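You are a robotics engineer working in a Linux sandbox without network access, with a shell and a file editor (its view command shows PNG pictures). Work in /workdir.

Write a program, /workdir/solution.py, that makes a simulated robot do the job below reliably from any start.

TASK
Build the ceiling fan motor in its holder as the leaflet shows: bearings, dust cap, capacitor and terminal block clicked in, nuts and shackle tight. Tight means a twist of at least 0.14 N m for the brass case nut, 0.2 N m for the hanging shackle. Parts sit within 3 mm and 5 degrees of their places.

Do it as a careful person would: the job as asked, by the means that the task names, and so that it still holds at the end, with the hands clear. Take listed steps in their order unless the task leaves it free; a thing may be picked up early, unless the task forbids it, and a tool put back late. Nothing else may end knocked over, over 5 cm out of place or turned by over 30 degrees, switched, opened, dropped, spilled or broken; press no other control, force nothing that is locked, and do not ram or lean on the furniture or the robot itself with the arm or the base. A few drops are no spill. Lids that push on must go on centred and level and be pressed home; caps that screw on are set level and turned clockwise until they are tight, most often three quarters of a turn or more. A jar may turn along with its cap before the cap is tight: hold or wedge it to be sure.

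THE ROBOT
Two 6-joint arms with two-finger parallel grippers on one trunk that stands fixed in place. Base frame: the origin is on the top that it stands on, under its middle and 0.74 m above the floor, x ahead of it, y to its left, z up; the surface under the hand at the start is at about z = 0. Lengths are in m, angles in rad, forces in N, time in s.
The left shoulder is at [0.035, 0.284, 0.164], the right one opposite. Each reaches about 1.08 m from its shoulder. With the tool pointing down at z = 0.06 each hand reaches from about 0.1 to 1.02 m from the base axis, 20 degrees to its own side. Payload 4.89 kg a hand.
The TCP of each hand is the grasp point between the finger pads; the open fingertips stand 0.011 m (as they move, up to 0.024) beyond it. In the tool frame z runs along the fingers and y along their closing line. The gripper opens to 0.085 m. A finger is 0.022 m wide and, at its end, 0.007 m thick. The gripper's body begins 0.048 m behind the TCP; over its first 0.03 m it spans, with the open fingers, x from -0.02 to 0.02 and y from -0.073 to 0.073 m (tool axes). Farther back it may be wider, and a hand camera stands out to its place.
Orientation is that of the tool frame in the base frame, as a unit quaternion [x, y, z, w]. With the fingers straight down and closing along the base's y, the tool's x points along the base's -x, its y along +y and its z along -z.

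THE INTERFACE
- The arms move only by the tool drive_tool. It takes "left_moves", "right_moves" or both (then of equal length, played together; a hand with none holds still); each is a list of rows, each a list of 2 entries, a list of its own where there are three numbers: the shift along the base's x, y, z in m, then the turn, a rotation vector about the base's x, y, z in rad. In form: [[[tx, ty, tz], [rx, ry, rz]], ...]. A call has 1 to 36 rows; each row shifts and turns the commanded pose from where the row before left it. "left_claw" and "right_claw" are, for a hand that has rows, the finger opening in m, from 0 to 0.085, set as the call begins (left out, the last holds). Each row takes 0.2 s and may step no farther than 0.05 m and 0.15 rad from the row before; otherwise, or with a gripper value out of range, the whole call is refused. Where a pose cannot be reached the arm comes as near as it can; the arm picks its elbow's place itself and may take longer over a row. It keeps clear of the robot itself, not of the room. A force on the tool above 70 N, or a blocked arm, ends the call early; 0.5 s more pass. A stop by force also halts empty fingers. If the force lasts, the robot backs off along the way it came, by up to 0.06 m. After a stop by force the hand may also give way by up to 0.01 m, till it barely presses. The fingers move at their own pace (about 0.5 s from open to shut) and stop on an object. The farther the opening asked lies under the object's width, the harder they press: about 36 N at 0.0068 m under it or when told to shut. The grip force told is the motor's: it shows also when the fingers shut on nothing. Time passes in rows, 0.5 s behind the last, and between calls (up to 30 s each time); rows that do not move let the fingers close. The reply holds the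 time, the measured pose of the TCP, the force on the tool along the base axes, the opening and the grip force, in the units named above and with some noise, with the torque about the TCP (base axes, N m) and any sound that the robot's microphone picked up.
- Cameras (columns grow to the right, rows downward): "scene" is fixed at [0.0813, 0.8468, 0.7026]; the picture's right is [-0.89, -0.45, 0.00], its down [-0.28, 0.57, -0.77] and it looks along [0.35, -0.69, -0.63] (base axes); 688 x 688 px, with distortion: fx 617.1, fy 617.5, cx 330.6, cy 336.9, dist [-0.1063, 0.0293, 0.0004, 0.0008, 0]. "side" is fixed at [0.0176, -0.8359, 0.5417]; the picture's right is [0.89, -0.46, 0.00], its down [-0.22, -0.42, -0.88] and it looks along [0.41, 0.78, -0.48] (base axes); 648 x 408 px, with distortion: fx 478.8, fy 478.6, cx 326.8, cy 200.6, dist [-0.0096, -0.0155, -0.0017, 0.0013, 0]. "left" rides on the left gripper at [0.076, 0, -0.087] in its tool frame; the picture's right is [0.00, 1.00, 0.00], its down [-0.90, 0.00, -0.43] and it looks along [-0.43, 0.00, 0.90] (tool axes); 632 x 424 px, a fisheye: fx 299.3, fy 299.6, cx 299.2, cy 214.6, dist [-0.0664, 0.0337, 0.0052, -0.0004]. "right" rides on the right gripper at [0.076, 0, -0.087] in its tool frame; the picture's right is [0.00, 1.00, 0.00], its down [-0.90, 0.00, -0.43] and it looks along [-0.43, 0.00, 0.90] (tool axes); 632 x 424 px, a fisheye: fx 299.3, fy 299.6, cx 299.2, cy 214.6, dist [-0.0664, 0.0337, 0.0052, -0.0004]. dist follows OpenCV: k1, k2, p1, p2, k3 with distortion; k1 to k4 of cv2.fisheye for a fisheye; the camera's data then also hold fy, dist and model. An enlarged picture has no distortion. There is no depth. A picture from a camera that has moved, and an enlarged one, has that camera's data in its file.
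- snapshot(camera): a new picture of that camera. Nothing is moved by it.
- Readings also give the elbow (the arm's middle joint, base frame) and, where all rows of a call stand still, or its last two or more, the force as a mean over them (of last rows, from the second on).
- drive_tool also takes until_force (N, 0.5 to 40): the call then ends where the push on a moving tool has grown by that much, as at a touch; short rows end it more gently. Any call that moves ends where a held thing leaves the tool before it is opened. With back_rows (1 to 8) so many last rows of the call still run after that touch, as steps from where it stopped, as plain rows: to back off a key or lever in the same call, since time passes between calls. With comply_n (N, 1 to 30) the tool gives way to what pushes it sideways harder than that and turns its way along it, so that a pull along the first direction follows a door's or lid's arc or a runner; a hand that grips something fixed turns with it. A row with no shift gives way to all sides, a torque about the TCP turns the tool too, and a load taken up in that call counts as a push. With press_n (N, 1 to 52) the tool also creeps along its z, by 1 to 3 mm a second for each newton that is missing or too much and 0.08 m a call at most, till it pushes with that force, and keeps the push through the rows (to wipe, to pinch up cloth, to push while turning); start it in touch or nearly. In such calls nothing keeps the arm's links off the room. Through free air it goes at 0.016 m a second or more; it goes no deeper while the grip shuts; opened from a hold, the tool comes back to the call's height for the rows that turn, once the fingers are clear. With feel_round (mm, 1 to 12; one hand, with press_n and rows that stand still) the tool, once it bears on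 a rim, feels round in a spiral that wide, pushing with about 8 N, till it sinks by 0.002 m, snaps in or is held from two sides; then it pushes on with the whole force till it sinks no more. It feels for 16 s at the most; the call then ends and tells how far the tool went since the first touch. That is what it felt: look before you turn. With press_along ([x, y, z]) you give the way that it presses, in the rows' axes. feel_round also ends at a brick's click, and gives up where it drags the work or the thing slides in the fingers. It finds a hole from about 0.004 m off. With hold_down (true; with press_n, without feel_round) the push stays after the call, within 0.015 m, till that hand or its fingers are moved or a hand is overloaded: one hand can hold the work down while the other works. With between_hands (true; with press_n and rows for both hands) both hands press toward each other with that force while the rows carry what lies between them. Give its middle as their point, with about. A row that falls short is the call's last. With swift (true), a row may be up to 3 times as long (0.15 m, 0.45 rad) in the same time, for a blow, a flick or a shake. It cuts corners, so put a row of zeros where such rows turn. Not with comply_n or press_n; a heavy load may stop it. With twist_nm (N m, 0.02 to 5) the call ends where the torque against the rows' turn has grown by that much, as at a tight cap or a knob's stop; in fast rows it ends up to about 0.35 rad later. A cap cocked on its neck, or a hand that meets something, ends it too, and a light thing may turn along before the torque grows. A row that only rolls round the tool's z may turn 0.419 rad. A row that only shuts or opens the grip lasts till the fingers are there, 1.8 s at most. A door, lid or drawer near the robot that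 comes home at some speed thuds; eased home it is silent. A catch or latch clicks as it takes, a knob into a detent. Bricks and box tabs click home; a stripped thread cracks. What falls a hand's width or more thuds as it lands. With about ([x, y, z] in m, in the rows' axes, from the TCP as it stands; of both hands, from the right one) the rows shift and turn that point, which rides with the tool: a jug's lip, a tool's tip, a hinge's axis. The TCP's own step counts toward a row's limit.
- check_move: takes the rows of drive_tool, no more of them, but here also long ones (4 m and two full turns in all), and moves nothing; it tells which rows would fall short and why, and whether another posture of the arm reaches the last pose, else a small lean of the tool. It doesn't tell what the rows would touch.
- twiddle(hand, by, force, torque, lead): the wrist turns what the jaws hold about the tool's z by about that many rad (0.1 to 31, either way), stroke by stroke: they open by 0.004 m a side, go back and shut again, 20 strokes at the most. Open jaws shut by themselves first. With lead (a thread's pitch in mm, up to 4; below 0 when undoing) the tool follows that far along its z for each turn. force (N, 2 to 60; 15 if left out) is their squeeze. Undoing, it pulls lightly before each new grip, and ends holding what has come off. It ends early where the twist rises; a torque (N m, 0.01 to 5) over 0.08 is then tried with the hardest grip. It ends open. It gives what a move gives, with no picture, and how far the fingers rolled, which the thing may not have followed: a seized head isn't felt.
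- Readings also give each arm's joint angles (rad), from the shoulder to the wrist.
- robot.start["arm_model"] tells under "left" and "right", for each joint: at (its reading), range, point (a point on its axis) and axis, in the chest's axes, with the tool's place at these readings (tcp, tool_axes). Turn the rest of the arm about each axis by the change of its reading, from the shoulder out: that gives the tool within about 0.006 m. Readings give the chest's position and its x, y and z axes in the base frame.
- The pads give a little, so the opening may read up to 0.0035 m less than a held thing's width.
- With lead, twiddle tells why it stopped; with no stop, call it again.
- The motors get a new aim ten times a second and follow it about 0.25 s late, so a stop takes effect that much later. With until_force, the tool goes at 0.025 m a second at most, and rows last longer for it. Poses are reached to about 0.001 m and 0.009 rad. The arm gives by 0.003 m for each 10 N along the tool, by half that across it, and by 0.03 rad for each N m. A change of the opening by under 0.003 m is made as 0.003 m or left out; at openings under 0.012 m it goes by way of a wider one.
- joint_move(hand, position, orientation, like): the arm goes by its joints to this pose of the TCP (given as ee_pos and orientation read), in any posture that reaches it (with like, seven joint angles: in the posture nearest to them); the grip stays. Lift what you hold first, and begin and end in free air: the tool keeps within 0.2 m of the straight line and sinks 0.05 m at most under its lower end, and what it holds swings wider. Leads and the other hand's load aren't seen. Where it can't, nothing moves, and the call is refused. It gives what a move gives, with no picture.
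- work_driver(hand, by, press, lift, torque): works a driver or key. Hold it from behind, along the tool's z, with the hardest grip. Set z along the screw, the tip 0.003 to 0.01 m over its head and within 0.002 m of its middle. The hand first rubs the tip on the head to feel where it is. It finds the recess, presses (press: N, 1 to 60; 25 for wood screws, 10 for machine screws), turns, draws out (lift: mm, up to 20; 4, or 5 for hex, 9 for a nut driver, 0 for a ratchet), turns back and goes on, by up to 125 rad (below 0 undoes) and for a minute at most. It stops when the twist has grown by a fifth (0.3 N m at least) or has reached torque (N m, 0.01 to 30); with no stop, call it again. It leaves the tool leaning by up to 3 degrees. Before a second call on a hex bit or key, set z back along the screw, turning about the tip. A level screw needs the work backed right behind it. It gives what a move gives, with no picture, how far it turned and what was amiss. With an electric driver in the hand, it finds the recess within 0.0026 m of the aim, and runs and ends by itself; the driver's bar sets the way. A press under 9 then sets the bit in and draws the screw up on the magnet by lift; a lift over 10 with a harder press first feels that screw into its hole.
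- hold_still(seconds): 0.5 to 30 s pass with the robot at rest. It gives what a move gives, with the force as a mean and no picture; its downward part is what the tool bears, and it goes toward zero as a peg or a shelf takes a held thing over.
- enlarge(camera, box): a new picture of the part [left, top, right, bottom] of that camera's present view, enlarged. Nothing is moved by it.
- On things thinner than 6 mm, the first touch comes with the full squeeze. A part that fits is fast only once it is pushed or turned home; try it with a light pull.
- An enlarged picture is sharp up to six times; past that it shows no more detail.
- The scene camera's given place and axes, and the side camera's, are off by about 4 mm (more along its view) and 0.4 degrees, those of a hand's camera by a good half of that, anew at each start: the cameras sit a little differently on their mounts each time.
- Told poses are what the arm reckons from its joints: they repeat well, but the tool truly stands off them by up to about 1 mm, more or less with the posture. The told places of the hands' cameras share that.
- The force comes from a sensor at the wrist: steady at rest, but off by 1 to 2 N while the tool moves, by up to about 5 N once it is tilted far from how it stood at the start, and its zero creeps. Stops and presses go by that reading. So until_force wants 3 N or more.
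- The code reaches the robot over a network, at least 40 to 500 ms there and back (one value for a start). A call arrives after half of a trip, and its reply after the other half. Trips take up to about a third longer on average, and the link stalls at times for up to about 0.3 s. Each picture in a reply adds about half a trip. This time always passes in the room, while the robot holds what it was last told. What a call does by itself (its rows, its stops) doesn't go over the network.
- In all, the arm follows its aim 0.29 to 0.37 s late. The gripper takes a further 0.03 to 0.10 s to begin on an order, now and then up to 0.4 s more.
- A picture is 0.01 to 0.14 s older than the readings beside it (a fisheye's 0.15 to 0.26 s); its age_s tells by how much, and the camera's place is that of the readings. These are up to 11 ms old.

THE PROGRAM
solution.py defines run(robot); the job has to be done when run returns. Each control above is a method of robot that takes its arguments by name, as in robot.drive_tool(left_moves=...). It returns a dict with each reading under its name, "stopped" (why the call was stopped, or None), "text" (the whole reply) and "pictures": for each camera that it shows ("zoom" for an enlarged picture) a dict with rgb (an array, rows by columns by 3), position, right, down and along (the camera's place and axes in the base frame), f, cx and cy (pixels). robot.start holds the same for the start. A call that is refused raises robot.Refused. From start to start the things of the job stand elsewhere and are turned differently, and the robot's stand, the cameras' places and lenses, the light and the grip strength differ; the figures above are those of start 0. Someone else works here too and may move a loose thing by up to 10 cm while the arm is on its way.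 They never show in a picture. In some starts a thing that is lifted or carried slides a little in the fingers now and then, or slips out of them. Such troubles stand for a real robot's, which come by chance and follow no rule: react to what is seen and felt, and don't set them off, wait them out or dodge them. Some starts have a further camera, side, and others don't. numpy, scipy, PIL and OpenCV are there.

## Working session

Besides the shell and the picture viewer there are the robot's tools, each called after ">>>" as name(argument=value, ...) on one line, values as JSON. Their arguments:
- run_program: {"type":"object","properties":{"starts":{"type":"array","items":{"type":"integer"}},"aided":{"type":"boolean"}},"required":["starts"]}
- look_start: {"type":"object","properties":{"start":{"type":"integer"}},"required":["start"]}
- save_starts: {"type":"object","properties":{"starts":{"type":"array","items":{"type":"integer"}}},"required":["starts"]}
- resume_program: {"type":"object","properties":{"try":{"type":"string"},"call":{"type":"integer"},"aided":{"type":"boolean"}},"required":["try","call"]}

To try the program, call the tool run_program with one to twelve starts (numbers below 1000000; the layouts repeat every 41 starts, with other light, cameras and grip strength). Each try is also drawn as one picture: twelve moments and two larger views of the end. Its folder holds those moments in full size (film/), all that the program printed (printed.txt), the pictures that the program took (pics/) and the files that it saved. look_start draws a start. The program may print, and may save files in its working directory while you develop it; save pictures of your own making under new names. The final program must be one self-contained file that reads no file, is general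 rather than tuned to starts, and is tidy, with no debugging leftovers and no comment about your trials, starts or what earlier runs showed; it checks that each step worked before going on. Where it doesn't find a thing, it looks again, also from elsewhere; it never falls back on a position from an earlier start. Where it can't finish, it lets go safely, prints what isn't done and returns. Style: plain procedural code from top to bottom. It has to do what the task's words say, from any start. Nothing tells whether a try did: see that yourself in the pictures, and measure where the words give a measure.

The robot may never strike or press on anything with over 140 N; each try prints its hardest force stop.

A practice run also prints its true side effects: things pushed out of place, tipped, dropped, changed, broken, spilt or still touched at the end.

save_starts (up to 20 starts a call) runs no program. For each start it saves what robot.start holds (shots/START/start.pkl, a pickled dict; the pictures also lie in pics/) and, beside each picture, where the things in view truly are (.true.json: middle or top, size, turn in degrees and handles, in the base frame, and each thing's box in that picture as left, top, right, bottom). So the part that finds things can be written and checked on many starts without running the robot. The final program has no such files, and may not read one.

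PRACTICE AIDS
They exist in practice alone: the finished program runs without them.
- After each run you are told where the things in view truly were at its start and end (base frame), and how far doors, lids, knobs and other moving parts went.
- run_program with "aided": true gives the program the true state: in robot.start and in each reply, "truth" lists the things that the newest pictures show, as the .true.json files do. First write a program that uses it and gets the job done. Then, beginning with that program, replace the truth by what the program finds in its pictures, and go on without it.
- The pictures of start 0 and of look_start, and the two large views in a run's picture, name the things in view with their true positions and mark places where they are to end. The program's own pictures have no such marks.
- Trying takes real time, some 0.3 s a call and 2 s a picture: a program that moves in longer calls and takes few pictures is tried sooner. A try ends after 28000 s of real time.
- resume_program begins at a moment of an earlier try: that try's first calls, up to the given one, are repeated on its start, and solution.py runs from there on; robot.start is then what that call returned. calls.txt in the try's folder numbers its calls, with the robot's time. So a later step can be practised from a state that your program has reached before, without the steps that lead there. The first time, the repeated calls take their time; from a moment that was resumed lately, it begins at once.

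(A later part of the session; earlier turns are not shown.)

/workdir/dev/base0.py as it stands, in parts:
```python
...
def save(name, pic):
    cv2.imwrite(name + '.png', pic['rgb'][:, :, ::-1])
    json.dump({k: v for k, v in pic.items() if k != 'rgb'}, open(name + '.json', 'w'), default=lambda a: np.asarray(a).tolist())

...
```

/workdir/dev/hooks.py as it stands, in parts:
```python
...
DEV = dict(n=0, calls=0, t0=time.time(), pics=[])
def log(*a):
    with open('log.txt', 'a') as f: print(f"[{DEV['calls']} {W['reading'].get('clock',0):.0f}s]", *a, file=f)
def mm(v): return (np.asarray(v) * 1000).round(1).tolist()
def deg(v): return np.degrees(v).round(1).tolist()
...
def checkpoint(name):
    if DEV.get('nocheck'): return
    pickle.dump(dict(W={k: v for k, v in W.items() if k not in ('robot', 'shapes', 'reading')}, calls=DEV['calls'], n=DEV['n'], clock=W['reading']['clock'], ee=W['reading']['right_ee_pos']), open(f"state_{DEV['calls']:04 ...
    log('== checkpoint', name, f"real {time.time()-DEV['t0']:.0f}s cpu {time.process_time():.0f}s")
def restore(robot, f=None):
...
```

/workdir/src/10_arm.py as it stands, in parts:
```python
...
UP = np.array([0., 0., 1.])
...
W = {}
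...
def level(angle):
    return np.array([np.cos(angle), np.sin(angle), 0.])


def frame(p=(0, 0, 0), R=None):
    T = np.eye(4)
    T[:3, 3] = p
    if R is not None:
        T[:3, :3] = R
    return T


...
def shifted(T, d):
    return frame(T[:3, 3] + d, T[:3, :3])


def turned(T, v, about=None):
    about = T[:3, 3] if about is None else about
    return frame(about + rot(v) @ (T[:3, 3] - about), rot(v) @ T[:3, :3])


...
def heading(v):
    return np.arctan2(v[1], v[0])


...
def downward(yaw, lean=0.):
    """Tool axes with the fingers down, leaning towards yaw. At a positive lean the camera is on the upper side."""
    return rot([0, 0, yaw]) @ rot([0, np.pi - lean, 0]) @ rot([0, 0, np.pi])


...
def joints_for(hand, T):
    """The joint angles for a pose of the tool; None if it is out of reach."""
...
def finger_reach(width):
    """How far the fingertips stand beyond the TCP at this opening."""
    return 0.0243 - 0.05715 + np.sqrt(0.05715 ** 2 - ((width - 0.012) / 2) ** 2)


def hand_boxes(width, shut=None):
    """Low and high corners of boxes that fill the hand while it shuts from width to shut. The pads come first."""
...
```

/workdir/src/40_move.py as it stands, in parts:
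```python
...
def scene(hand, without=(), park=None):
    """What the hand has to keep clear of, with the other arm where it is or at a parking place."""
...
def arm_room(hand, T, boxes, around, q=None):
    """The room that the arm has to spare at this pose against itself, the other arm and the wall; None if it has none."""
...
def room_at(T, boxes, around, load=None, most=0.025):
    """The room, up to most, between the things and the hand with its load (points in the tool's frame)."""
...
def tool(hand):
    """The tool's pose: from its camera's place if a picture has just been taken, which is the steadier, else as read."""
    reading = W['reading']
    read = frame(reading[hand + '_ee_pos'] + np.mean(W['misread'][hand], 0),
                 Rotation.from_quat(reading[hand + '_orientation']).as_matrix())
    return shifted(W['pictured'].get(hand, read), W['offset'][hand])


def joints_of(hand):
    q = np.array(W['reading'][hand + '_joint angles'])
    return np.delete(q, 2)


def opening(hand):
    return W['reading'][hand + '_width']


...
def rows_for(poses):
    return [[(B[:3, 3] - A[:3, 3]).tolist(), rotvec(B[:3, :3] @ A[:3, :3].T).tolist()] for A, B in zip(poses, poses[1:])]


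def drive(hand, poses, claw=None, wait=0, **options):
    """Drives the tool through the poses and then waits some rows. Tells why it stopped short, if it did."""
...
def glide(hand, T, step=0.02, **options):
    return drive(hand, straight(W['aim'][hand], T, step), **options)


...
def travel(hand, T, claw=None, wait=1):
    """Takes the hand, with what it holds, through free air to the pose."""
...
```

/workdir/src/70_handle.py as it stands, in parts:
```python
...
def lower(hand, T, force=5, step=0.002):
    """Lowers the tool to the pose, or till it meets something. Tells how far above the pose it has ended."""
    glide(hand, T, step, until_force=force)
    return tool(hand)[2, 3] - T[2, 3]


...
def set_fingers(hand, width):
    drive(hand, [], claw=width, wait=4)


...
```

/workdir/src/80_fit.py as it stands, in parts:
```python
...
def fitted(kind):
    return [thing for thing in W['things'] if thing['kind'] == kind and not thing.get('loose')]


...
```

```bash
cd /workdir; cat src/80_fit.py src/90_job.py; cat dev/hooks.py; cat dev/e9.py; cat build.sh
```

```text
# ---------------------------------------------------------------- fitting a part

# Of each part: what it goes onto and, as heights of its foot over that thing's origin in mm, from where it is lowered,
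# where it may catch on the way, below which it may be let go, how low the hand must be able to take it, and its home.
FITS = {'red bearing': ('case', 31, [27], 25, 23.5, 21),
        'rotor ring': ('case', 48, [44, 41], 38.5, 37.5, 34),
        'stator': ('case', 43, [39, 31], 27, 23, 22),
        'spacer': ('shaft', 181, [177, 94], 85, 60, 59.8),
        'cover': ('case', 181, [62, 51], 49, 44, 44),
        'washer': ('stud', 67, [64], 60, 56, 48.5),
        'nut': ('stud in washer', 67, [64], 60, 55, 50.5),
        'blue bearing': ('shaft', 181, [177, 94, 81], 85, 77, 74),
        'dust cap': ('shaft', 181, [167, 84, 81], 82, 77, 77),
        'carrier plate': ('shaft', 181, [177], 140, 94, 94),
        'terminal block': ('carrier plate', 12, [8], 7, 4, 3),
        'capacitor': ('carrier plate', 14, [10], 9, 4, 3),
        'sleeve': ('shaft', 181, [177], 150, 122, 121.8),
        'canopy': ('shaft', 181, [139, 123, 97], 105, 95, 94.8),
        'shackle': ('shaft', 181, [177], 175, 168, 162.8)}
POCKETS = {'terminal block': (-24, 0), 'capacitor': (25, 0)}

# Parts that click in: the fingers' opening for pressing on them and the height of their top, in mm.
CLICKS = {'red bearing': (18, 10), 'blue bearing': (21, 11), 'dust cap': (26, 12), 'terminal block': (6, 17), 'capacitor': (14, 38)}

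# Parts that screw on: the twist in N m that makes them tight, and how high in mm the fingertips are while turning them.
THREADS = {'nut': (0.14, 69.5), 'shackle': (0.2, 194)}


def fitted(kind):
    return [thing for thing in W['things'] if thing['kind'] == kind and not thing.get('loose')]


def target_for(kind):
    """What the next part of this kind goes onto, as it is known so far."""
    name = FITS[kind][0]
    if name.startswith('stud'):
        return dict(kind=name, T=W['case']['T'] @ frame(np.r_[STUDS[len(fitted(kind))], 0] * MM))
    return dict(kind=name, T=W['case']['T']) if name == 'shaft' else fitted(name)[0]


def seat(kind, target, height, yaw=0.):
    """The part's pose on its target with its foot at this height in mm."""
    return target['T'] @ frame(np.r_[POCKETS.get(kind, (0, 0)), height] * MM, rot(yaw * UP))


def yaws_for(kind):
    return np.radians(np.arange(0, 360, {'cover': 120, 'terminal block': 180}.get(kind, 15)))


def lookouts(hand, T):
    """Two poses side by side, straight above the given one, where the open hand has room."""
    boxes, around = hand_boxes(0.085), scene(hand)
    for height in np.arange(0.02, 0.2, 0.01):
        poses = [shifted(T, height * UP + side * T[:3, 1]) for side in (-0.016, 0, 0.016)]
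        if all(room_at(P, boxes, around) > 0.012 for P in poses):
            break
    return poses


def sight(hand, poses, thing, rises=(0,)):
    """Measures a thing in the holder from these poses of the tool. Tells how well it matches."""
    form, pics = form_of(thing), []
    for T in poses[::2]:
        travel(hand, T, claw=0.085)
        pics.append(screened(photo(hand, middle_of(thing), form['size'] + 0.008), thing))
    tilt, turns = 0.1 if thing['kind'] in ('case', 'stud', 'stud in washer') else 1, [np.zeros(3)]
    if thing['kind'] in ('carrier plate', 'terminal block', 'capacitor', 'canopy'):
        turns += [0.035 * level(angle) for angle in np.arange(6) * np.pi / 3]
    yaws = np.radians(np.arange(-12, 13, 3)) if thing['kind'] in ('carrier plate', 'terminal block', 'shackle') else [0]
    poses = [turned(turned(thing['T'], yaw * UP), turn) for yaw in yaws for turn in turns]
    T = max((fit(form, T, pics, (1, 1, 0.2 if len(rises) == 1 else 1, tilt, tilt, 2), reaches=(0.8, 0.6, 0.45, 0.35, 0.25, 0.2))
             for _, T in search(form, poses, pics, 0.004, 0.4 * MM, np.array(rises) * MM)[:3]), key=lambda T: match(form, T, pics))
    if thing['kind'] == 'case':
        T = turned_to_marks('studs', T, pics, 8)
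    log('sight', thing['kind'], pics[0]['name'], round(match(form, T, pics), 2), mm(moved(T, form['middle']) - middle_of(thing)), deg(rotvec(T[:3, :3] @ thing['T'][:3, :3].T)))
    thing['T'] = T
    return match(form, T, pics)


def foot_height(hand, target):
    return moved(inverse(target['T']), (tool(hand) @ W['held'][hand]['grip'])[:3, 3])[2] / MM


def slide_on(hand, kind, target, yaw):
    """Lowers the held part on its way home till it is held up, slowly where it may catch. Tells its height."""
    _, _, catches, _, lowest, home = FITS[kind]
    for force in (5, 7, 7):
        heights = [foot_height(hand, target)]
        while heights[-1] > home - 2:
            heights.append(heights[-1] - (1 if any(-2 < heights[-1] - z < 6 for z in catches + [lowest, home]) else 3.5))
        drive(hand, [carrying(hand, seat(kind, target, z, yaw)) for z in heights[1:]], wait=1, until_force=force)
        height = foot_height(hand, target)
        log('slid to', round(height, 1), force_on(hand))
        if height < lowest + 1.5 or height > heights[0] - 1:
            break
    return height


def insert(hand, kind, target, yaw):
    """Brings the held part over its target and lowers it till it is safe to let go."""
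    _, start, _, safe, _, _ = FITS[kind]
    travel(hand, carrying(hand, seat(kind, target, start + 20, yaw)), wait=2)
    look_in_hand(hand)
    above = carrying(hand, seat(kind, target, start, yaw))
    glide(hand, above, 0.004, until_force=6, wait=1)
    settle(hand, above)
    for _ in range(3):
        height = slide_on(hand, kind, target, yaw)
        holding(hand)
        if height < safe:
            return
        before = tool(hand)
        drive(hand, [], wait=4, press_n=8, feel_round=3, press_along=[0, 0, -1])
        log('felt', mm(tool(hand)[:3, 3] - before[:3, 3]))
        if foot_height(hand, target) > height - 1.5:
            break
        target = dict(target, T=shifted(target['T'], (tool(hand) - before)[:3, 3] * (1, 1, 0)))
    if foot_height(hand, target) > safe:
        raise Trouble(f'the {kind} does not go in')


def press_home(hand, thing, target, yaw, force):
    """Presses on the part's top with both fingertips. Tells how far above its home it then is, in mm."""
    kind = thing['kind']
    width, top = np.array(CLICKS[kind]) * MM
    centre, boxes = moved(seat(kind, target, FITS[kind][5], yaw), top * UP), hand_boxes(width)
    around, poses, R = scene(hand, [thing]), [], W['aim'][hand][:3, :3]
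    for lean in sorted(np.arange(-1, 1.01, 0.1), key=abs):
        axes = downward(heading(R[:, 1]) + np.pi / 2, lean)
        T = frame(centre - axes @ (-0.011 * np.sign(lean) * (abs(lean) > 0.05), 0, finger_reach(width)), axes)
        if arm_room(hand, T, boxes, around) is not None:
            poses.append((min(0.002, hand_gap(T, hand_boxes(opening(hand), width)[4:], around['points'], 0.003)), T))
    T = max(poses, key=lambda item: item[0])[1]
    log('press lean', deg(np.pi - tilt_of(T)), mm(max(p[0] for p in poses)))
    rise(hand, max(0.002, T[2, 3] + 0.014 - W['aim'][hand][2, 3]))
    glide(hand, shifted(T, 0.014 * UP), 0.008, until_force=6)
    set_fingers(hand, width)
    log('press touch', mm(lower(hand, shifted(T, -0.004 * UP), 4, 0.001) - 0.004))
    drive(hand, [], wait=10, press_n=force, press_along=[0, 0, -1])
    log('pressed', mm(tool(hand)[:3, 3] - T[:3, 3]))
    glide(hand, shifted(T, 0.004 * UP), 0.003, wait=1)
    height = lower(hand, shifted(T, -0.004 * UP), 4, 0.001) - 0.004
    glide(hand, shifted(T, 0.012 * UP), 0.004)
    log('height after press', mm(height), W['heard'])
    return height / MM


def click_in(hand, thing, target, yaw):
    """Presses the part till it is heard to snap in, or sits as low as it does when it has."""
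    for force in (32, 45):
        height = press_home(hand, thing, target, yaw, force)
        if W['heard'] and height < 2.5:
            return
    if height > 1:
        raise Trouble(f"the {thing['kind']} does not click in")


def window(hand, T, width, around):
    """How far the tool can roll round its axis from this pose: anticlockwise and clockwise."""
    boxes, ends = hand_boxes(width + 2 * FINGER_ROOM, width), []
    for way in (-0.1, 0.1):
        angle = 0
        while True:
            P = turned(T, (angle + way) * T[:3, 2])
            if abs(angle) > 6 or arm_room(hand, P, boxes, around) is None or room_at(P, boxes, around, most=0.005) < 0.002:
                break
            angle += way
        ends.append(abs(angle))
    return ends


def roll(hand, T, start, end, step, claw, **options):
    """Sets the fingers at pose T rolled clockwise by start, then rolls on to end. Tells whether it was stopped."""
    angles = np.r_[start, start, np.linspace(start, end, int(abs(end - start) / step) + 2)]
    return drive(hand, [turned(T, angle * T[:3, 2]) for angle in angles], claw, **options)


def screw_on(hand, thing, target):
    """Turns the held part down its thread stroke by stroke, and at last in small steps till its twist shows it tight."""
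    kind, width, wide = thing['kind'], thing['width'], thing['wide']
    tight, tips = THREADS[kind]
    grasp, zero = W['aim'][hand], W['reading'][hand + '_torque'][2]
    T = frame(np.r_[grasp[:2, 3], tips * MM + finger_reach(width)], grasp[:3, :3])
    back, ahead = window(hand, T, width, scene(hand))
    stroke = np.pi if kind in KEYED else back + ahead
    if back + ahead < max(stroke, 0.6):
        raise Trouble(f'no room to turn the {kind}')
    log('window', back, ahead)
    angle, rolled, twists, zeros = 0., 0., [0.], [zero]
    while rolled < 70 and twists[-1] < 1.5 * tight and sum(twist > 0.08 for twist in twists) < 10:
        seated, before = max(twists[-3:]) > 0.08, joints_of(hand)[5]
        end = min(ahead, angle + (0.25 if seated else stroke))
        stopped = roll(hand, grasp, angle, end, 0.08 if seated else 0.3, 0., wait=2, twist_nm=0.3 if seated else 0.14)
        gone = joints_of(hand)[5] - before
        angle, rolled = angle + gone, rolled + max(gone, 0.1)
        twists.append(0.1 if stopped else W['reading'][hand + '_torque'][2] - np.mean(zeros))
        log('rolled', round(rolled, 2), 'twist', round(twists[-1], 3), mm(opening(hand)), force_on(hand))
        if abs(opening(hand) - width) > 0.004:
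            W['held'].pop(hand, None)
            raise Missing(f'the {kind} has left the fingers')
        if angle > ahead - 0.1:
            W['held'].pop(hand, None)
            if grasp is not T:
                set_fingers(hand, wide)
                grasp = T
                glide(hand, turned(T, angle * T[:3, 2]), 0.002)
            if kind in KEYED:
                drive(hand, [], claw=0.05, wait=2)
            roll(hand, T, angle, angle - stroke, 0.4, 0.05 if kind in KEYED else wide)
            angle -= stroke
            zeros.append(W['reading'][hand + '_torque'][2])
    W['held'].pop(hand, None)
    set_fingers(hand, wide)
    if max(twists) < tight:
        print(f'The {kind} took a twist of only {max(twists):.2f} N m.')


def seen_home(hand, thing, target, yaw):
    """Backs away from the part just fitted and looks whether it sits where it belongs."""
    kind = thing['kind']
    home = thing['T'] = seat(kind, target, FITS[kind][5], yaw)
    poses = lookouts(hand, W['aim'][hand])
    glide(hand, poses[1], 0.012)
    score = sight(hand, poses, thing, np.arange(-2, 9))
    off = (middle_of(thing) - moved(home, form_of(thing)['middle'])) / MM
    good = score > 0.35 and abs(off[2]) < 2.7 and norm(off[:2]) < 3 and tilt_of(thing['T']) < 0.07
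    if good:
        thing['T'] = shifted(thing['T'], -off[2] * MM * UP)
    return good


def mount(hand, thing, target, yaw):
    """Fits the held part, makes it fast and checks it."""
    kind = thing['kind']
    W['heard'] = False
    insert(hand, kind, target, yaw)
    checkpoint(kind.split()[0] + '_in')
    if kind in THREADS:
        screw_on(hand, thing, target)
        yaw = heading((inverse(target['T']) @ tool(hand) @ thing['grip'])[:3, 0])
    else:
        let_go(hand)
    if kind in CLICKS:
        click_in(hand, thing, target, yaw)
    if not seen_home(hand, thing, target, yaw):
        log('NOT HOME')
        if not DEV.get('lenient'):
            raise Trouble(f'the {kind} does not sit in its place')
    thing['loose'] = False


# ---------------------------------------------------------------- the job

PARTS = ['red bearing', 'rotor ring', 'stator', 'spacer', 'cover', 'washer', 'washer', 'washer', 'nut', 'nut', 'nut',
         'blue bearing', 'dust cap', 'carrier plate', 'terminal block', 'capacitor', 'sleeve', 'canopy', 'shackle']


def plan_fit(thing, target):
    """A plan to take the part from where it lies straight onto its target; None if there is none."""
    kind = thing['kind']
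    goals = [seat(kind, target, FITS[kind][4], yaw) for yaw in yaws_for(kind)]

    def goals_for(hand, grip, around):
        if kind in THREADS:
            return [(3 / (0.1 + sum(window(hand, goal @ grip['G'], grip['width'], around))), goal) for goal in goals[::2]]
        return [(0, goal) for goal in goals]

    return plan_grip(thing, goals_for, True)


def neighbours(thing, gap):
    """The loose parts within this gap of the thing, the nearest first."""
    tree = cKDTree(cloud_of(thing))
    gaps = [(tree.query(cloud_of(other))[0].min(), other) for other in W['things'] if other.get('loose') and other is not thing]
    return [other for distance, other in sorted(gaps, key=lambda item: item[0]) if distance < gap]


def burdens(thing):
    """The loose parts that lie or lean on the thing."""
    tree, top = cKDTree(cloud_of(thing)[:, :2]), middle_of(thing)[2]
    return [other for other in neighbours(thing, 0.006) if cloud_of(other)[:, 2].min() > top - 0.004
            and tree.query(middle_of(other)[:2])[0] < 0.012
            or 0.2 < abs(other['T'][2, 2]) < 0.98 and cloud_of(other)[:, 2].max() > cloud_of(thing)[:, 2].max()]


def move_away(thing):
    """Sets a part down where it is free. Tells whether there was a way to."""
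    plan = plan_move(thing)
    if plan:
        log('move', thing['kind'], [plan[k] for k in ('hand', 'park', 'lean')], round(plan['cost'], 2), mm(plan['goal'][:3, 3]))
        pick_up(thing, plan)
        set_down(plan['hand'], plan['goal'])
    return plan is not None


def fit_part(kind):
    """Fits the next part of this kind, after clearing it and standing it up if need be."""
    for _ in range(6):
        thing, target = locate(kind), target_for(kind)
        thing['chosen'] = 2
        log('located', kind, DEV['n'] - 1, round(thing['score'], 2), mm(middle_of(thing)), deg(tilt_of(thing['T'])))
        if any(confirmed(other, other['kind']) and any(other is burden for burden in burdens(thing)) and move_away(other)
               for other in neighbours(thing, 0.006)):
            continue
        plan = plan_fit(thing, target)
        if plan:
            break
        if not move_away(thing) and not any(other['kind'] != 'washer' and confirmed(other, other['kind']) and move_away(other)
                                            for other in neighbours(thing, 0.05)):
            thing['chosen'] = -2
            raise Trouble(f'the fingers have no room at the {kind}')
    else:
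        raise Trouble(f'the {kind} cannot be stood up')
    hand, yaw = plan['hand'], heading((inverse(target['T']) @ plan['goal'])[:3, 0])
    log('plan', [plan[k] for k in ('hand', 'park', 'lean')], round(plan['cost'], 2), deg(yaw))
    make_way(hand, plan['park'])
    if sight(hand, lookouts(hand, seat(kind, target, FITS[kind][1], yaw) @ plan['G']), target) < 0.25:
        raise Trouble(f'the place for the {kind} cannot be made out')
    pick_up(thing, plan)
    mount(hand, thing, target, yaw)


def back_off(hand):
    """Lifts the hand, with what it holds, straight up till it is clear of things."""
    boxes, around = hand_boxes(opening(hand)), scene(hand)
    W['aim'][hand], load = tool(hand), load_of(hand)
    for height in np.arange(0, 0.2, 0.01):
        T = shifted(W['aim'][hand], height * UP)
        if room_at(T, boxes, around, load) > 0.015 or arm_room(hand, T, boxes, around) is None:
            break
    if height:
        glide(hand, T, 0.004, until_force=25)


def recover():
    """After a step that went wrong: frees the hands, and puts back what they still hold."""
    for hand in HANDS:
        thing = W['held'].get(hand)
        try:
            if thing:
                holding(hand)
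            back_off(hand)
            if thing:
                set_down(hand, thing['T'])
        except Missing:
            W['last_seen'] = tool(hand)[:3, 3]
            W['held'].pop(hand)
            forget(thing)
            back_off(hand)


def assemble():
    for index, kind in enumerate(PARTS):
        for _ in range(6):
            if len(fitted(kind)) > PARTS[:index].count(kind):
                break
            try:
                fit_part(kind)
                checkpoint(kind.split()[0])
            except Trouble as trouble:
                log('TROUBLE', trouble)
                recover()
                checkpoint('recovered')
        if len(fitted(kind)) <= PARTS[:index].count(kind):
            raise Lost(f'the {kind} could not be fitted')


def run(robot):
    begin(robot)
    find_holder()
    add_found(PARTS, survey_pictures())
    checkpoint('survey')
    assemble()
    for hand in HANDS:
        make_way(hand, 0)


# ======== dev hooks
import glob, pickle, time, os, sys, traceback, json
DEV = dict(n=0, calls=0, t0=time.time(), pics=[])
def log(*a):
    with open('log.txt', 'a') as f: print(f"[{DEV['calls']} {W['reading'].get('clock',0):.0f}s]", *a, file=f)
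def mm(v): return (np.asarray(v) * 1000).round(1).tolist()
def deg(v): return np.degrees(v).round(1).tolist()
_call, _photo = call, photo
def call(name, **a):
    DEV['calls'] += 1
    r = _call(name, **a)
    DEV['last'] = r
    if r.get('stopped') and 'as much as was asked' not in r['stopped'] or name in ('twiddle',) or any(k in a for k in ('press_n',)) or 'thud' in r['text'] or 'sound' in r['text'] or 'heard' in r['text']:
        h = 'left' if 'left_moves' in a or a.get('hand') == 'left' else 'right'
        log('  ', name, {k: v for k, v in a.items() if 'moves' not in k}, '->', [l[:170] for l in r['text'].split('\n') if not l.startswith(('left_', 'right_', 'chest', 'clock', 'left joints', 'right joints'))],
            mm(r[h + '_ee_pos']), 'F', r[h + '_ft_force'], 'M', r[h + '_torque'], 'w', r[h + '_width'])
    if 'truth' in r:
        for t in r['truth']: DEV.setdefault('truth', {})[t['name']] = t
    return r
def photo(hand, point, size):
    aim = W['aim'][hand]; pic = _photo(hand, point, size); open('track.txt', 'a').write(f"{DEV['n'] + 1} {hand} {mm(tool(hand)[:3, 3] - aim[:3, 3])} {mm(rotvec(tool(hand)[:3, :3] @ aim[:3, :3].T))}\n"); DEV['n'] += 1; pic['name'] = n = f"p{DEV['n']:03d}"
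    cv2.imwrite(n + '.jpg', pic['rgb'][:, :, ::-1], [cv2.IMWRITE_JPEG_QUALITY, 97])
    pickle.dump(dict({k: v for k, v in pic.items() if k not in ('rgb', 'layers')}, tool=tool(hand), width=opening(hand), bench=dict(W['bench']), call=DEV['calls']), open(n + '.pkl', 'wb'))
    return pic
def checkpoint(name):
    if DEV.get('nocheck'): return
    pickle.dump(dict(W={k: v for k, v in W.items() if k not in ('robot', 'shapes', 'reading')}, calls=DEV['calls'], n=DEV['n'], clock=W['reading']['clock'], ee=W['reading']['right_ee_pos']), open(f"state_{DEV['calls']:04d}_{name}.pkl", 'wb'))
    log('== checkpoint', name, f"real {time.time()-DEV['t0']:.0f}s cpu {time.process_time():.0f}s")
def restore(robot, f=None):
    if f is None:
        for f in sorted(glob.glob('/workdir/runs/*_start' + os.getcwd().split('_start')[-1] + '/state_*.pkl'))[::-1]:
            s = pickle.load(open(f, 'rb'))
            if abs(s.get('clock', -9) - robot.start['clock']) < 2.5 and norm(np.array(s['ee']) - robot.start['right_ee_pos']) < 0.002: break
        else: raise SystemExit('no checkpoint at clock %s' % robot.start['clock'])
    s = pickle.load(open(f, 'rb')); W.clear(); W.update(s['W'], robot=robot, reading=robot.start, shapes=build_shapes()); DEV.update(calls=s['calls'], n=s['n'])
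    W['pictured'] = {}; W.setdefault('heard', False); W.setdefault('misread', {'right': [np.array([-.0008, .0006, -.0002])], 'left': [np.array([.0007, .0001, .0002])]})
def run(robot):
    try:
        restore(robot)
        DEV['lenient'] = True
        for kind in PARTS[15:]:
            fit_part(kind); checkpoint(kind.split()[0])
    except Exception:
        log(traceback.format_exc())
#!/bin/bash
# build.sh            -> final solution.py ; build.sh dev/x.py -> dev build with hooks and that file appended
cd /workdir
if [ -z "$1" ]; then cat src/*.py > solution.py; else cat src/*.py dev/hooks.py "$@" > solution.py; fi
python3 -m py_compile solution.py && wc -l solution.py
```

```bash
cd /workdir; ls runs/034_start0 | head -80; python3 -c "
from PIL import Image
im=Image.open('dev/leaflet.png'); print(im.size)"; tail -60 runs/034_start0/log.txt | cut -c1-220
```

```text
calls.txt
film
film.png
log.txt
p087.jpg
p087.pkl
p088.jpg
p088.pkl
p089.jpg
p089.pkl
p090.jpg
p090.pkl
p091.jpg
p091.pkl
p092.jpg
p092.pkl
p093.jpg
p093.pkl
p094.jpg
p094.pkl
p095.jpg
p095.pkl
p096.jpg
p096.pkl
p097.jpg
p097.pkl
p098.jpg
p098.pkl
p099.jpg
p099.pkl
p100.jpg
p100.pkl
p101.jpg
p101.pkl
p102.jpg
p102.pkl
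p103.jpg
p103.pkl
p104.jpg
p104.pkl
p105.jpg
p105.pkl
p106.jpg
p106.pkl
p107.jpg
p107.pkl
p108.jpg
p108.pkl
p109.jpg
p109.pkl
p110.jpg
p110.pkl
p111.jpg
p111.pkl
p112.jpg
p112.pkl
p113.jpg
p113.pkl
p114.jpg
p114.pkl
p115.jpg
p115.pkl
p116.jpg
p116.pkl
p117.jpg
p117.pkl
p118.jpg
p118.pkl
p119.jpg
p119.pkl
p120.jpg
p120.pkl
p121.jpg
p121.pkl
p122.jpg
p122.pkl
pics
printed.txt
solution.py
state_0359_capacitor_in.pkl
(2600, 1700)
[388 963s] gripped [0.0, -0.0, 0.2] width 18.3 18.8 1.9 [-1.4 -0.4  1.7]
[391 969s] in hand p100 0.75 0.75 1 [-0.1, 0.1, -0.1] [0.1, 0.0, 0.1]
[391 969s]   slid p100 0.75 0.76 1 [1.7, 0.0, -2.4] [0.1, 0.5, 0.1]
[393 979s] slid to 120.9 [-1.9 -0.6  5. ]
[393 979s] == checkpoint sleeve_in real 172s cpu 4s
[399 986s] sight sleeve p101 0.53 [-0.2, -0.4, 1.1] [0.3, -0.0, -0.0]
[399 986s] == checkpoint sleeve real 181s cpu 4s
[404 999s] located canopy 103 0.57 [176.8, 147.0, 34.0] 0.0
[404 999s] plan ['left', 0, 30] 0.95 150.0
[408 1006s] sight shaft p105 0.42 [-0.1, 0.8, 0.0] [0.3, 0.4, -0.0]
[410 1014s] hover canopy p107 0.76 0.75 search [0.5, 0.0, 0.0] fit [0.8, 0.0, 0.3] [-0.1, -0.2, -0.1]
[412 1020s] gripped [0.4, 0.1, 0.2] width 28.9 29.6 36.3 [-0.8 -0.4  0.2]
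[415 1030s] in hand p108 0.57 0.67 1 [0.6, -0.2, -0.2] [-0.0, 0.2, -0.0]
[415 1030s]   slid p108 0.57 0.68 1 [0.9, -0.3, -0.8] [-0.0, 0.1, -0.0]
[417 1042s] slid to 95.2 [-0.1  0.   1.2]
[417 1042s] == checkpoint canopy_in real 247s cpu 6s
[423 1049s] sight canopy p109 0.41 [0.6, -0.5, 1.0] [-0.2, -0.6, 0.0]
[423 1049s] == checkpoint canopy real 259s cpu 6s
[427 1057s] located shackle 111 0.6 [237.6, -115.0, 13.3] 90.0
[427 1057s] move shackle ['right', 0, 60] 1.33 [305.0, -155.0, 0.0]
[430 1072s] hover shackle p113 0.49 0.5 search [-2.0, -0.5, 0.0] fit [-1.5, -0.2, -0.2] [-0.1, 0.0, 0.3]
[432 1078s] gripped [0.1, -0.7, -0.2] width 32.8 32.4 35.9 [0.2 0.9 1.3]
[435 1086s] in hand p114 0.47 0.58 1 [0.2, 0.4, 0.2] [-0.0, -0.0, 0.0]
[435 1086s]   slid p114 0.47 0.59 1 [0.3, 0.3, 0.5] [0.0, -1.3, 0.2]
[437 1092s] set down 1.0
[443 1102s] located shackle 115 0.56 [304.6, -155.7, 27.4] 0.0
[443 1102s] plan ['right', 0, 0] 1.0 -60.0
[447 1114s] sight shaft p117 0.78 [0.6, -0.0, -0.0] [-0.0, -0.2, -0.0]
[449 1120s] hover shackle p119 0.67 0.67 search [0.0, -0.5, 0.0] fit [0.2, -0.4, 0.0] [0.0, 0.0, 0.3]
[451 1126s] gripped [-0.1, -0.3, -0.1] width 24.2 26.6 36.0 [0.1 0.2 0.6]
[454 1133s] in hand p120 0.43 0.45 1 [-0.2, 0.1, -0.1] [0.2, -0.1, -0.0]
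[454 1133s]   slid p120 0.43 0.48 1 [-0.4, 0.1, 0.3] [0.4, -0.4, -0.2]
[456 1140s] slid to 168.3 [-0.5  0.2  0.7]
[456 1140s] == checkpoint shackle_in real 353s cpu 17s
[456 1140s] window 3.1000000000000014 2.700000000000001
[457 1144s] rolled 2.7 twist 0.0 23.8 [-0.3 -0.1 -2.7]
[462 1157s] rolled 5.85 twist -0.005 24.2 [-0.6 -0.2  0.3]
[465 1166s] rolled 8.99 twist -0.02 23.8 [-0.4  0.2  0.5]
[468 1176s] rolled 12.13 twist 0.01 23.8 [-0.7  0.1  0.6]
[471 1186s] rolled 15.26 twist 0.0 24.2 [-0.8 -0.2  0.4]
[474 1196s] rolled 18.41 twist 0.012 23.8 [-0.7 -0.1  0.4]
[477 1207s] rolled 21.56 twist 0.004 23.8 [-0.7 -0.6  0.9]
[480 1216s] rolled 24.69 twist -0.024 23.8 [-0.8  0.   0.4]
[483 1226s] rolled 27.84 twist -0.004 23.8 [0.1 0.2 0.6]
[486 1235s] rolled 30.98 twist 0.006 23.8 [-0.3  0.1  0.3]
[489 1244s] rolled 34.12 twist 0.026 23.8 [-0.8  0.1  0.4]
[492 1253s] rolled 37.26 twist 0.015 24.2 [ 0.2 -0.3  0.8]
[495 1263s] rolled 40.4 twist -0.014 23.8 [0.3 0.  0.8]
[498 1272s] rolled 43.54 twist 0.016 23.8 [-0.1 -0.1  0.2]
[501 1281s] rolled 46.68 twist 0.007 23.8 [ 0.1 -0.1  0.4]
[504 1290s] rolled 49.83 twist 0.036 23.8 [-0.6 -0.1  0.7]
[507 1300s] rolled 52.98 twist 0.006 23.8 [-0.7  0.   0.6]
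[510 1309s] rolled 56.11 twist 0.038 23.8 [-0.2  0.1  0.7]
[513 1318s] rolled 59.26 twist 0.008 24.2 [-0.5  0.2  0.5]
[516 1327s] rolled 62.39 twist 0.017 23.8 [-0.5  0.4  0.6]
[519 1337s] rolled 65.54 twist 0.028 23.8 [-0.5 -0.4  4. ]
[522 1346s] rolled 68.67 twist 0.008 23.8 [-0.5  0.   0.7]
[525 1355s] rolled 71.82 twist -0.003 23.8 [-0.7 -0.1  0.7]
[533 1368s] sight shackle p121 0.59 [0.2, -0.1, -0.2] [-0.1, 0.2, 0.8]
[533 1368s] == checkpoint shackle real 825s cpu 18s
```

```bash
cd /workdir; python3 -c "
from PIL import Image
im=Image.open('dev/leaflet.png'); im.resize((1430,935),Image.LANCZOS).save('dev/m.png')"; ls runs/034_start0/film; cat runs/034_start0/printed.txt | tail -20
```

```text
00_843s.png
01_891s.png
02_940s.png
03_992s.png
04_1045s.png
05_1102s.png
06_1102s.png
07_1162s.png
08_1225s.png
09_1290s.png
10_1360s.png
11_1368s.png
The shackle took a twist of only 0.04 N m.
```

View /workdir/dev/m.png

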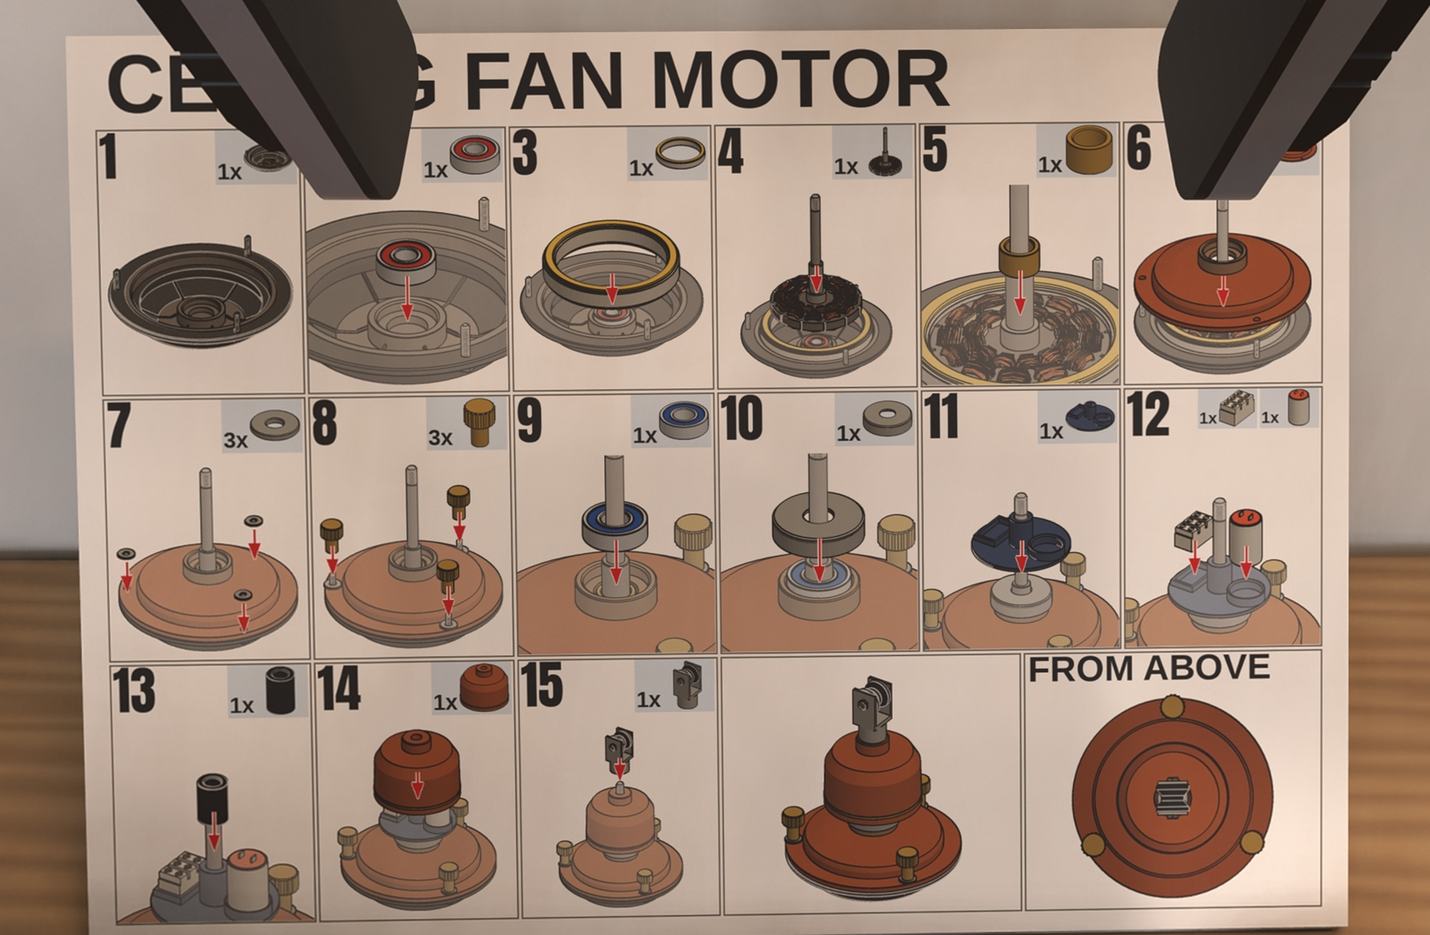

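View /workdir/runs/034_start0/film.png

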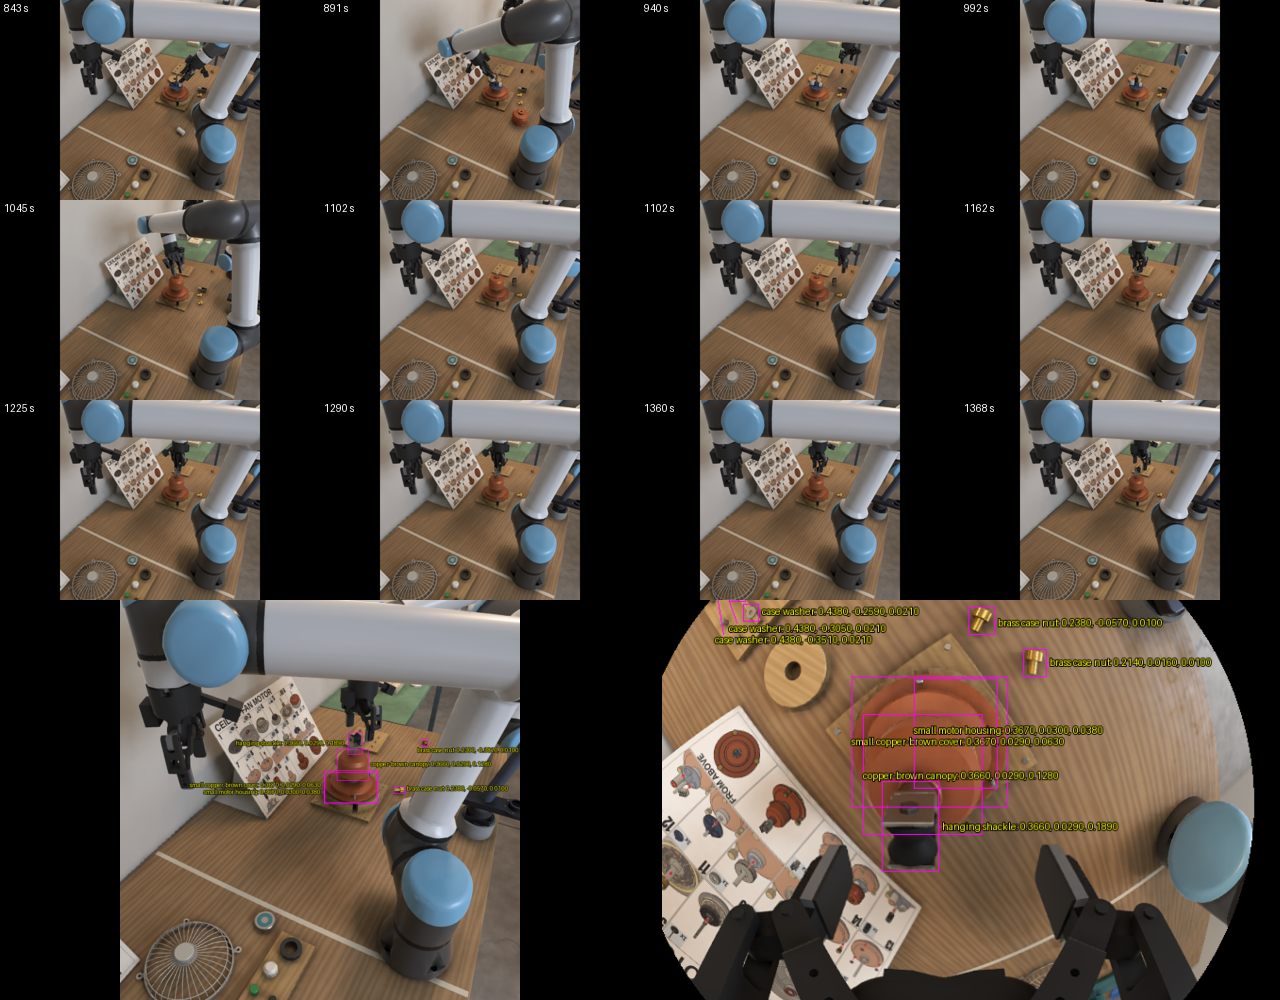

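```bash
cd /workdir; cat > dev/e12.py <<'EOF'
def show(tag, hand='right'):
    r = W['reading']
    log(tag, 'R', mm(tool('right')[:3, 3]), 'q6', round(joints_of('right')[5], 3), 'M', r['right_torque'], 'F', r['right_ft_force'], 'w', mm(opening('right')),
        '| L', mm(tool('left')[:3, 3]), 'F', r['left_ft_force'], 'M', r['left_torque'])
def run(robot):
    try:
        restore(robot)
        sh, can = fitted('shackle')[0], fitted('canopy')[0]
        log('shackle', mm(sh['T'][:3, 3]), deg(heading(sh['T'][:3, 0])), 'tool', deg(heading(tool('right')[:3, 0])), joints_of('right'))
        c = sh['T'][:3, 3] * (1, 1, 0)
        opts = [frame(c + (0.190 + finger_reach(0.024)) * UP, downward(heading(sh['T'][:3, 0]) + k * np.pi / 2)) for k in (1, 3)]
        T = min(opts, key=lambda T: abs(joints_for('right', T)[5] + 1.2) if joints_for('right', T) is not None else 9)
        log('q', joints_for('right', T))
        travel('right', shifted(T, 0.05 * UP), claw=0.05)
        glide('right', T, 0.005, until_force=6)
        set_fingers('right', 0)
        show('gripped')
        a = [0.]
        def turn(by, step=0.05, **o):
            s = drive('right', [turned(W['aim']['right'], x * T[:3, 2]) for x in np.arange(1, int(round(by / step)) + 1) * step], **o)
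            show(f'turn {by} {o} {s}')
        turn(0.3, twist_nm=0.3)
        turn(0.3, twist_nm=0.3, press_n=25)
        glide('right', shifted(W['aim']['right'], (T[2, 3] - tool('right')[2, 3]) * UP), 0.002, wait=2)
        show('unloaded')
        best = None
        around = scene('left')
        for yaw in np.radians([90, 105, 120, 75, 135]):
            for lean in np.radians([-65, -75, -55]):
                R = downward(yaw, lean)
                tip = c + 0.031 * level(yaw) + 0.149 * UP
                P = frame(tip - R @ (0.011, 0, finger_reach(0.012)), R)
                B = shifted(P, -0.12 * R[:, 2] + 0.02 * UP)
                ok = joints_for('left', P), arm_room('left', B, hand_boxes(0.012), around), room_at(shifted(P, 0.01 * UP), hand_boxes(0.012), around)
                log(deg(yaw), deg(lean), ok)
                if best is None and ok[0] is not None and ok[1] is not None: best = P, B
        P, B = best
        travel('left', B, claw=0.012)
        log(robot.check_move(left_moves=rows_for([B, shifted(P, 0.015 * UP), P]))['text']); DEV['calls'] += 1
        glide('left', shifted(P, 0.015 * UP), 0.01, until_force=8)
        show('left near')
        log('touch', mm(lower('left', shifted(P, -0.006 * UP), 4, 0.001) - 0.006))
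        for n in (15, 30, 45):
            drive('left', [], wait=8, press_n=n, press_along=[0, 0, -1], hold_down=True)
            show(f'press {n}')
            for _ in range(3):
                turn(0.2, twist_nm=0.3)
                if W['reading']['right_torque'][2] > 0.3: break
        checkpoint('held')
    except Exception:
        log(traceback.format_exc())
EOF
./build.sh dev/e12.py
```

```text
2103 solution.py
```

>>> resume_program(try="034_start0", call=533)

```text
start 0: the program ran to its end; ended at 1423 s after 22 calls; force stops 0; side effects: cf canopy is still touched; cf shackle is still touched; picture: runs/035_start0/film.png
truly, at the start (base frame, m): bright rotor ring middle [0.621, 0.421, 0.01], turned 5.0 degrees; rewound stator middle [0.441, -0.148, 0.082], turned -69.0 degrees; brass spacer middle [0.227, -0.244, 0.007], turned -83.0 degrees; small copper-brown cover middle [0.44, 0.23, 0.019], turned -90.0 degrees; case washer middle [0.438, -0.259, 0.021], turned -90.0 degrees; case washer middle [0.438, -0.305, 0.021], turned -90.0 degrees; case washer middle [0.438, -0.351, 0.021], turned -90.0 degrees; blue carrier plate middle [0.204, 0.397, 0.014], turned -13.0 degrees; black rubber sleeve middle [0.301, -0.342, 0.014], turned -51.0 degrees; copper-brown canopy middle [0.176, 0.147, 0.034], turned 104.0 degrees; red-sealed bearing middle [0.184, -0.294, 0.005], turned 33.0 degrees; brass case nut middle [0.214, 0.016, 0.01], turned 49.0 degrees; brass case nut middle [0.238, -0.057, 0.01], turned 30.0 degrees; brass case nut middle [0.23, -0.382, 0.01], turned 114.0 degrees; blue-sealed bearing middle [0.261, -0.148, 0.006], turned -2.0 degrees; steel dust cap middle [0.548, -0.386, 0.006], turned 168.0 degrees
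truly, at the end (base frame, m): rewound stator middle [0.366, 0.031, 0.099], turned -175.0 degrees; small copper-brown cover middle [0.366, 0.03, 0.063], turned -90.0 degrees; case washer middle [0.438, -0.259, 0.021], turned -90.0 degrees; case washer middle [0.438, -0.305, 0.021], turned -90.0 degrees; case washer middle [0.438, -0.351, 0.021], turned -90.0 degrees; blue carrier plate middle [0.366, 0.03, 0.108], turned 180.0 degrees; black rubber sleeve middle [0.365, 0.031, 0.135], turned 101.0 degrees; copper-brown canopy middle [0.365, 0.03, 0.128], turned 51.0 degrees; brass case nut middle [0.214, 0.016, 0.01], turned 49.0 degrees; brass case nut middle [0.238, -0.057, 0.01], turned 30.0 degrees; brass case nut middle [0.23, -0.382, 0.01], turned 114.0 degrees; steel dust cap middle [0.366, 0.03, 0.083], turned 138.0 degrees; white can capacitor middle [0.341, 0.031, 0.118], turned -163.0 degrees; terminal block middle [0.39, 0.03, 0.106], turned 180.0 degrees; hanging shackle middle [0.365, 0.032, 0.189], turned -131.0 degrees; small motor housing middle [0.366, 0.029, 0.038], turned -90.0 degrees
```

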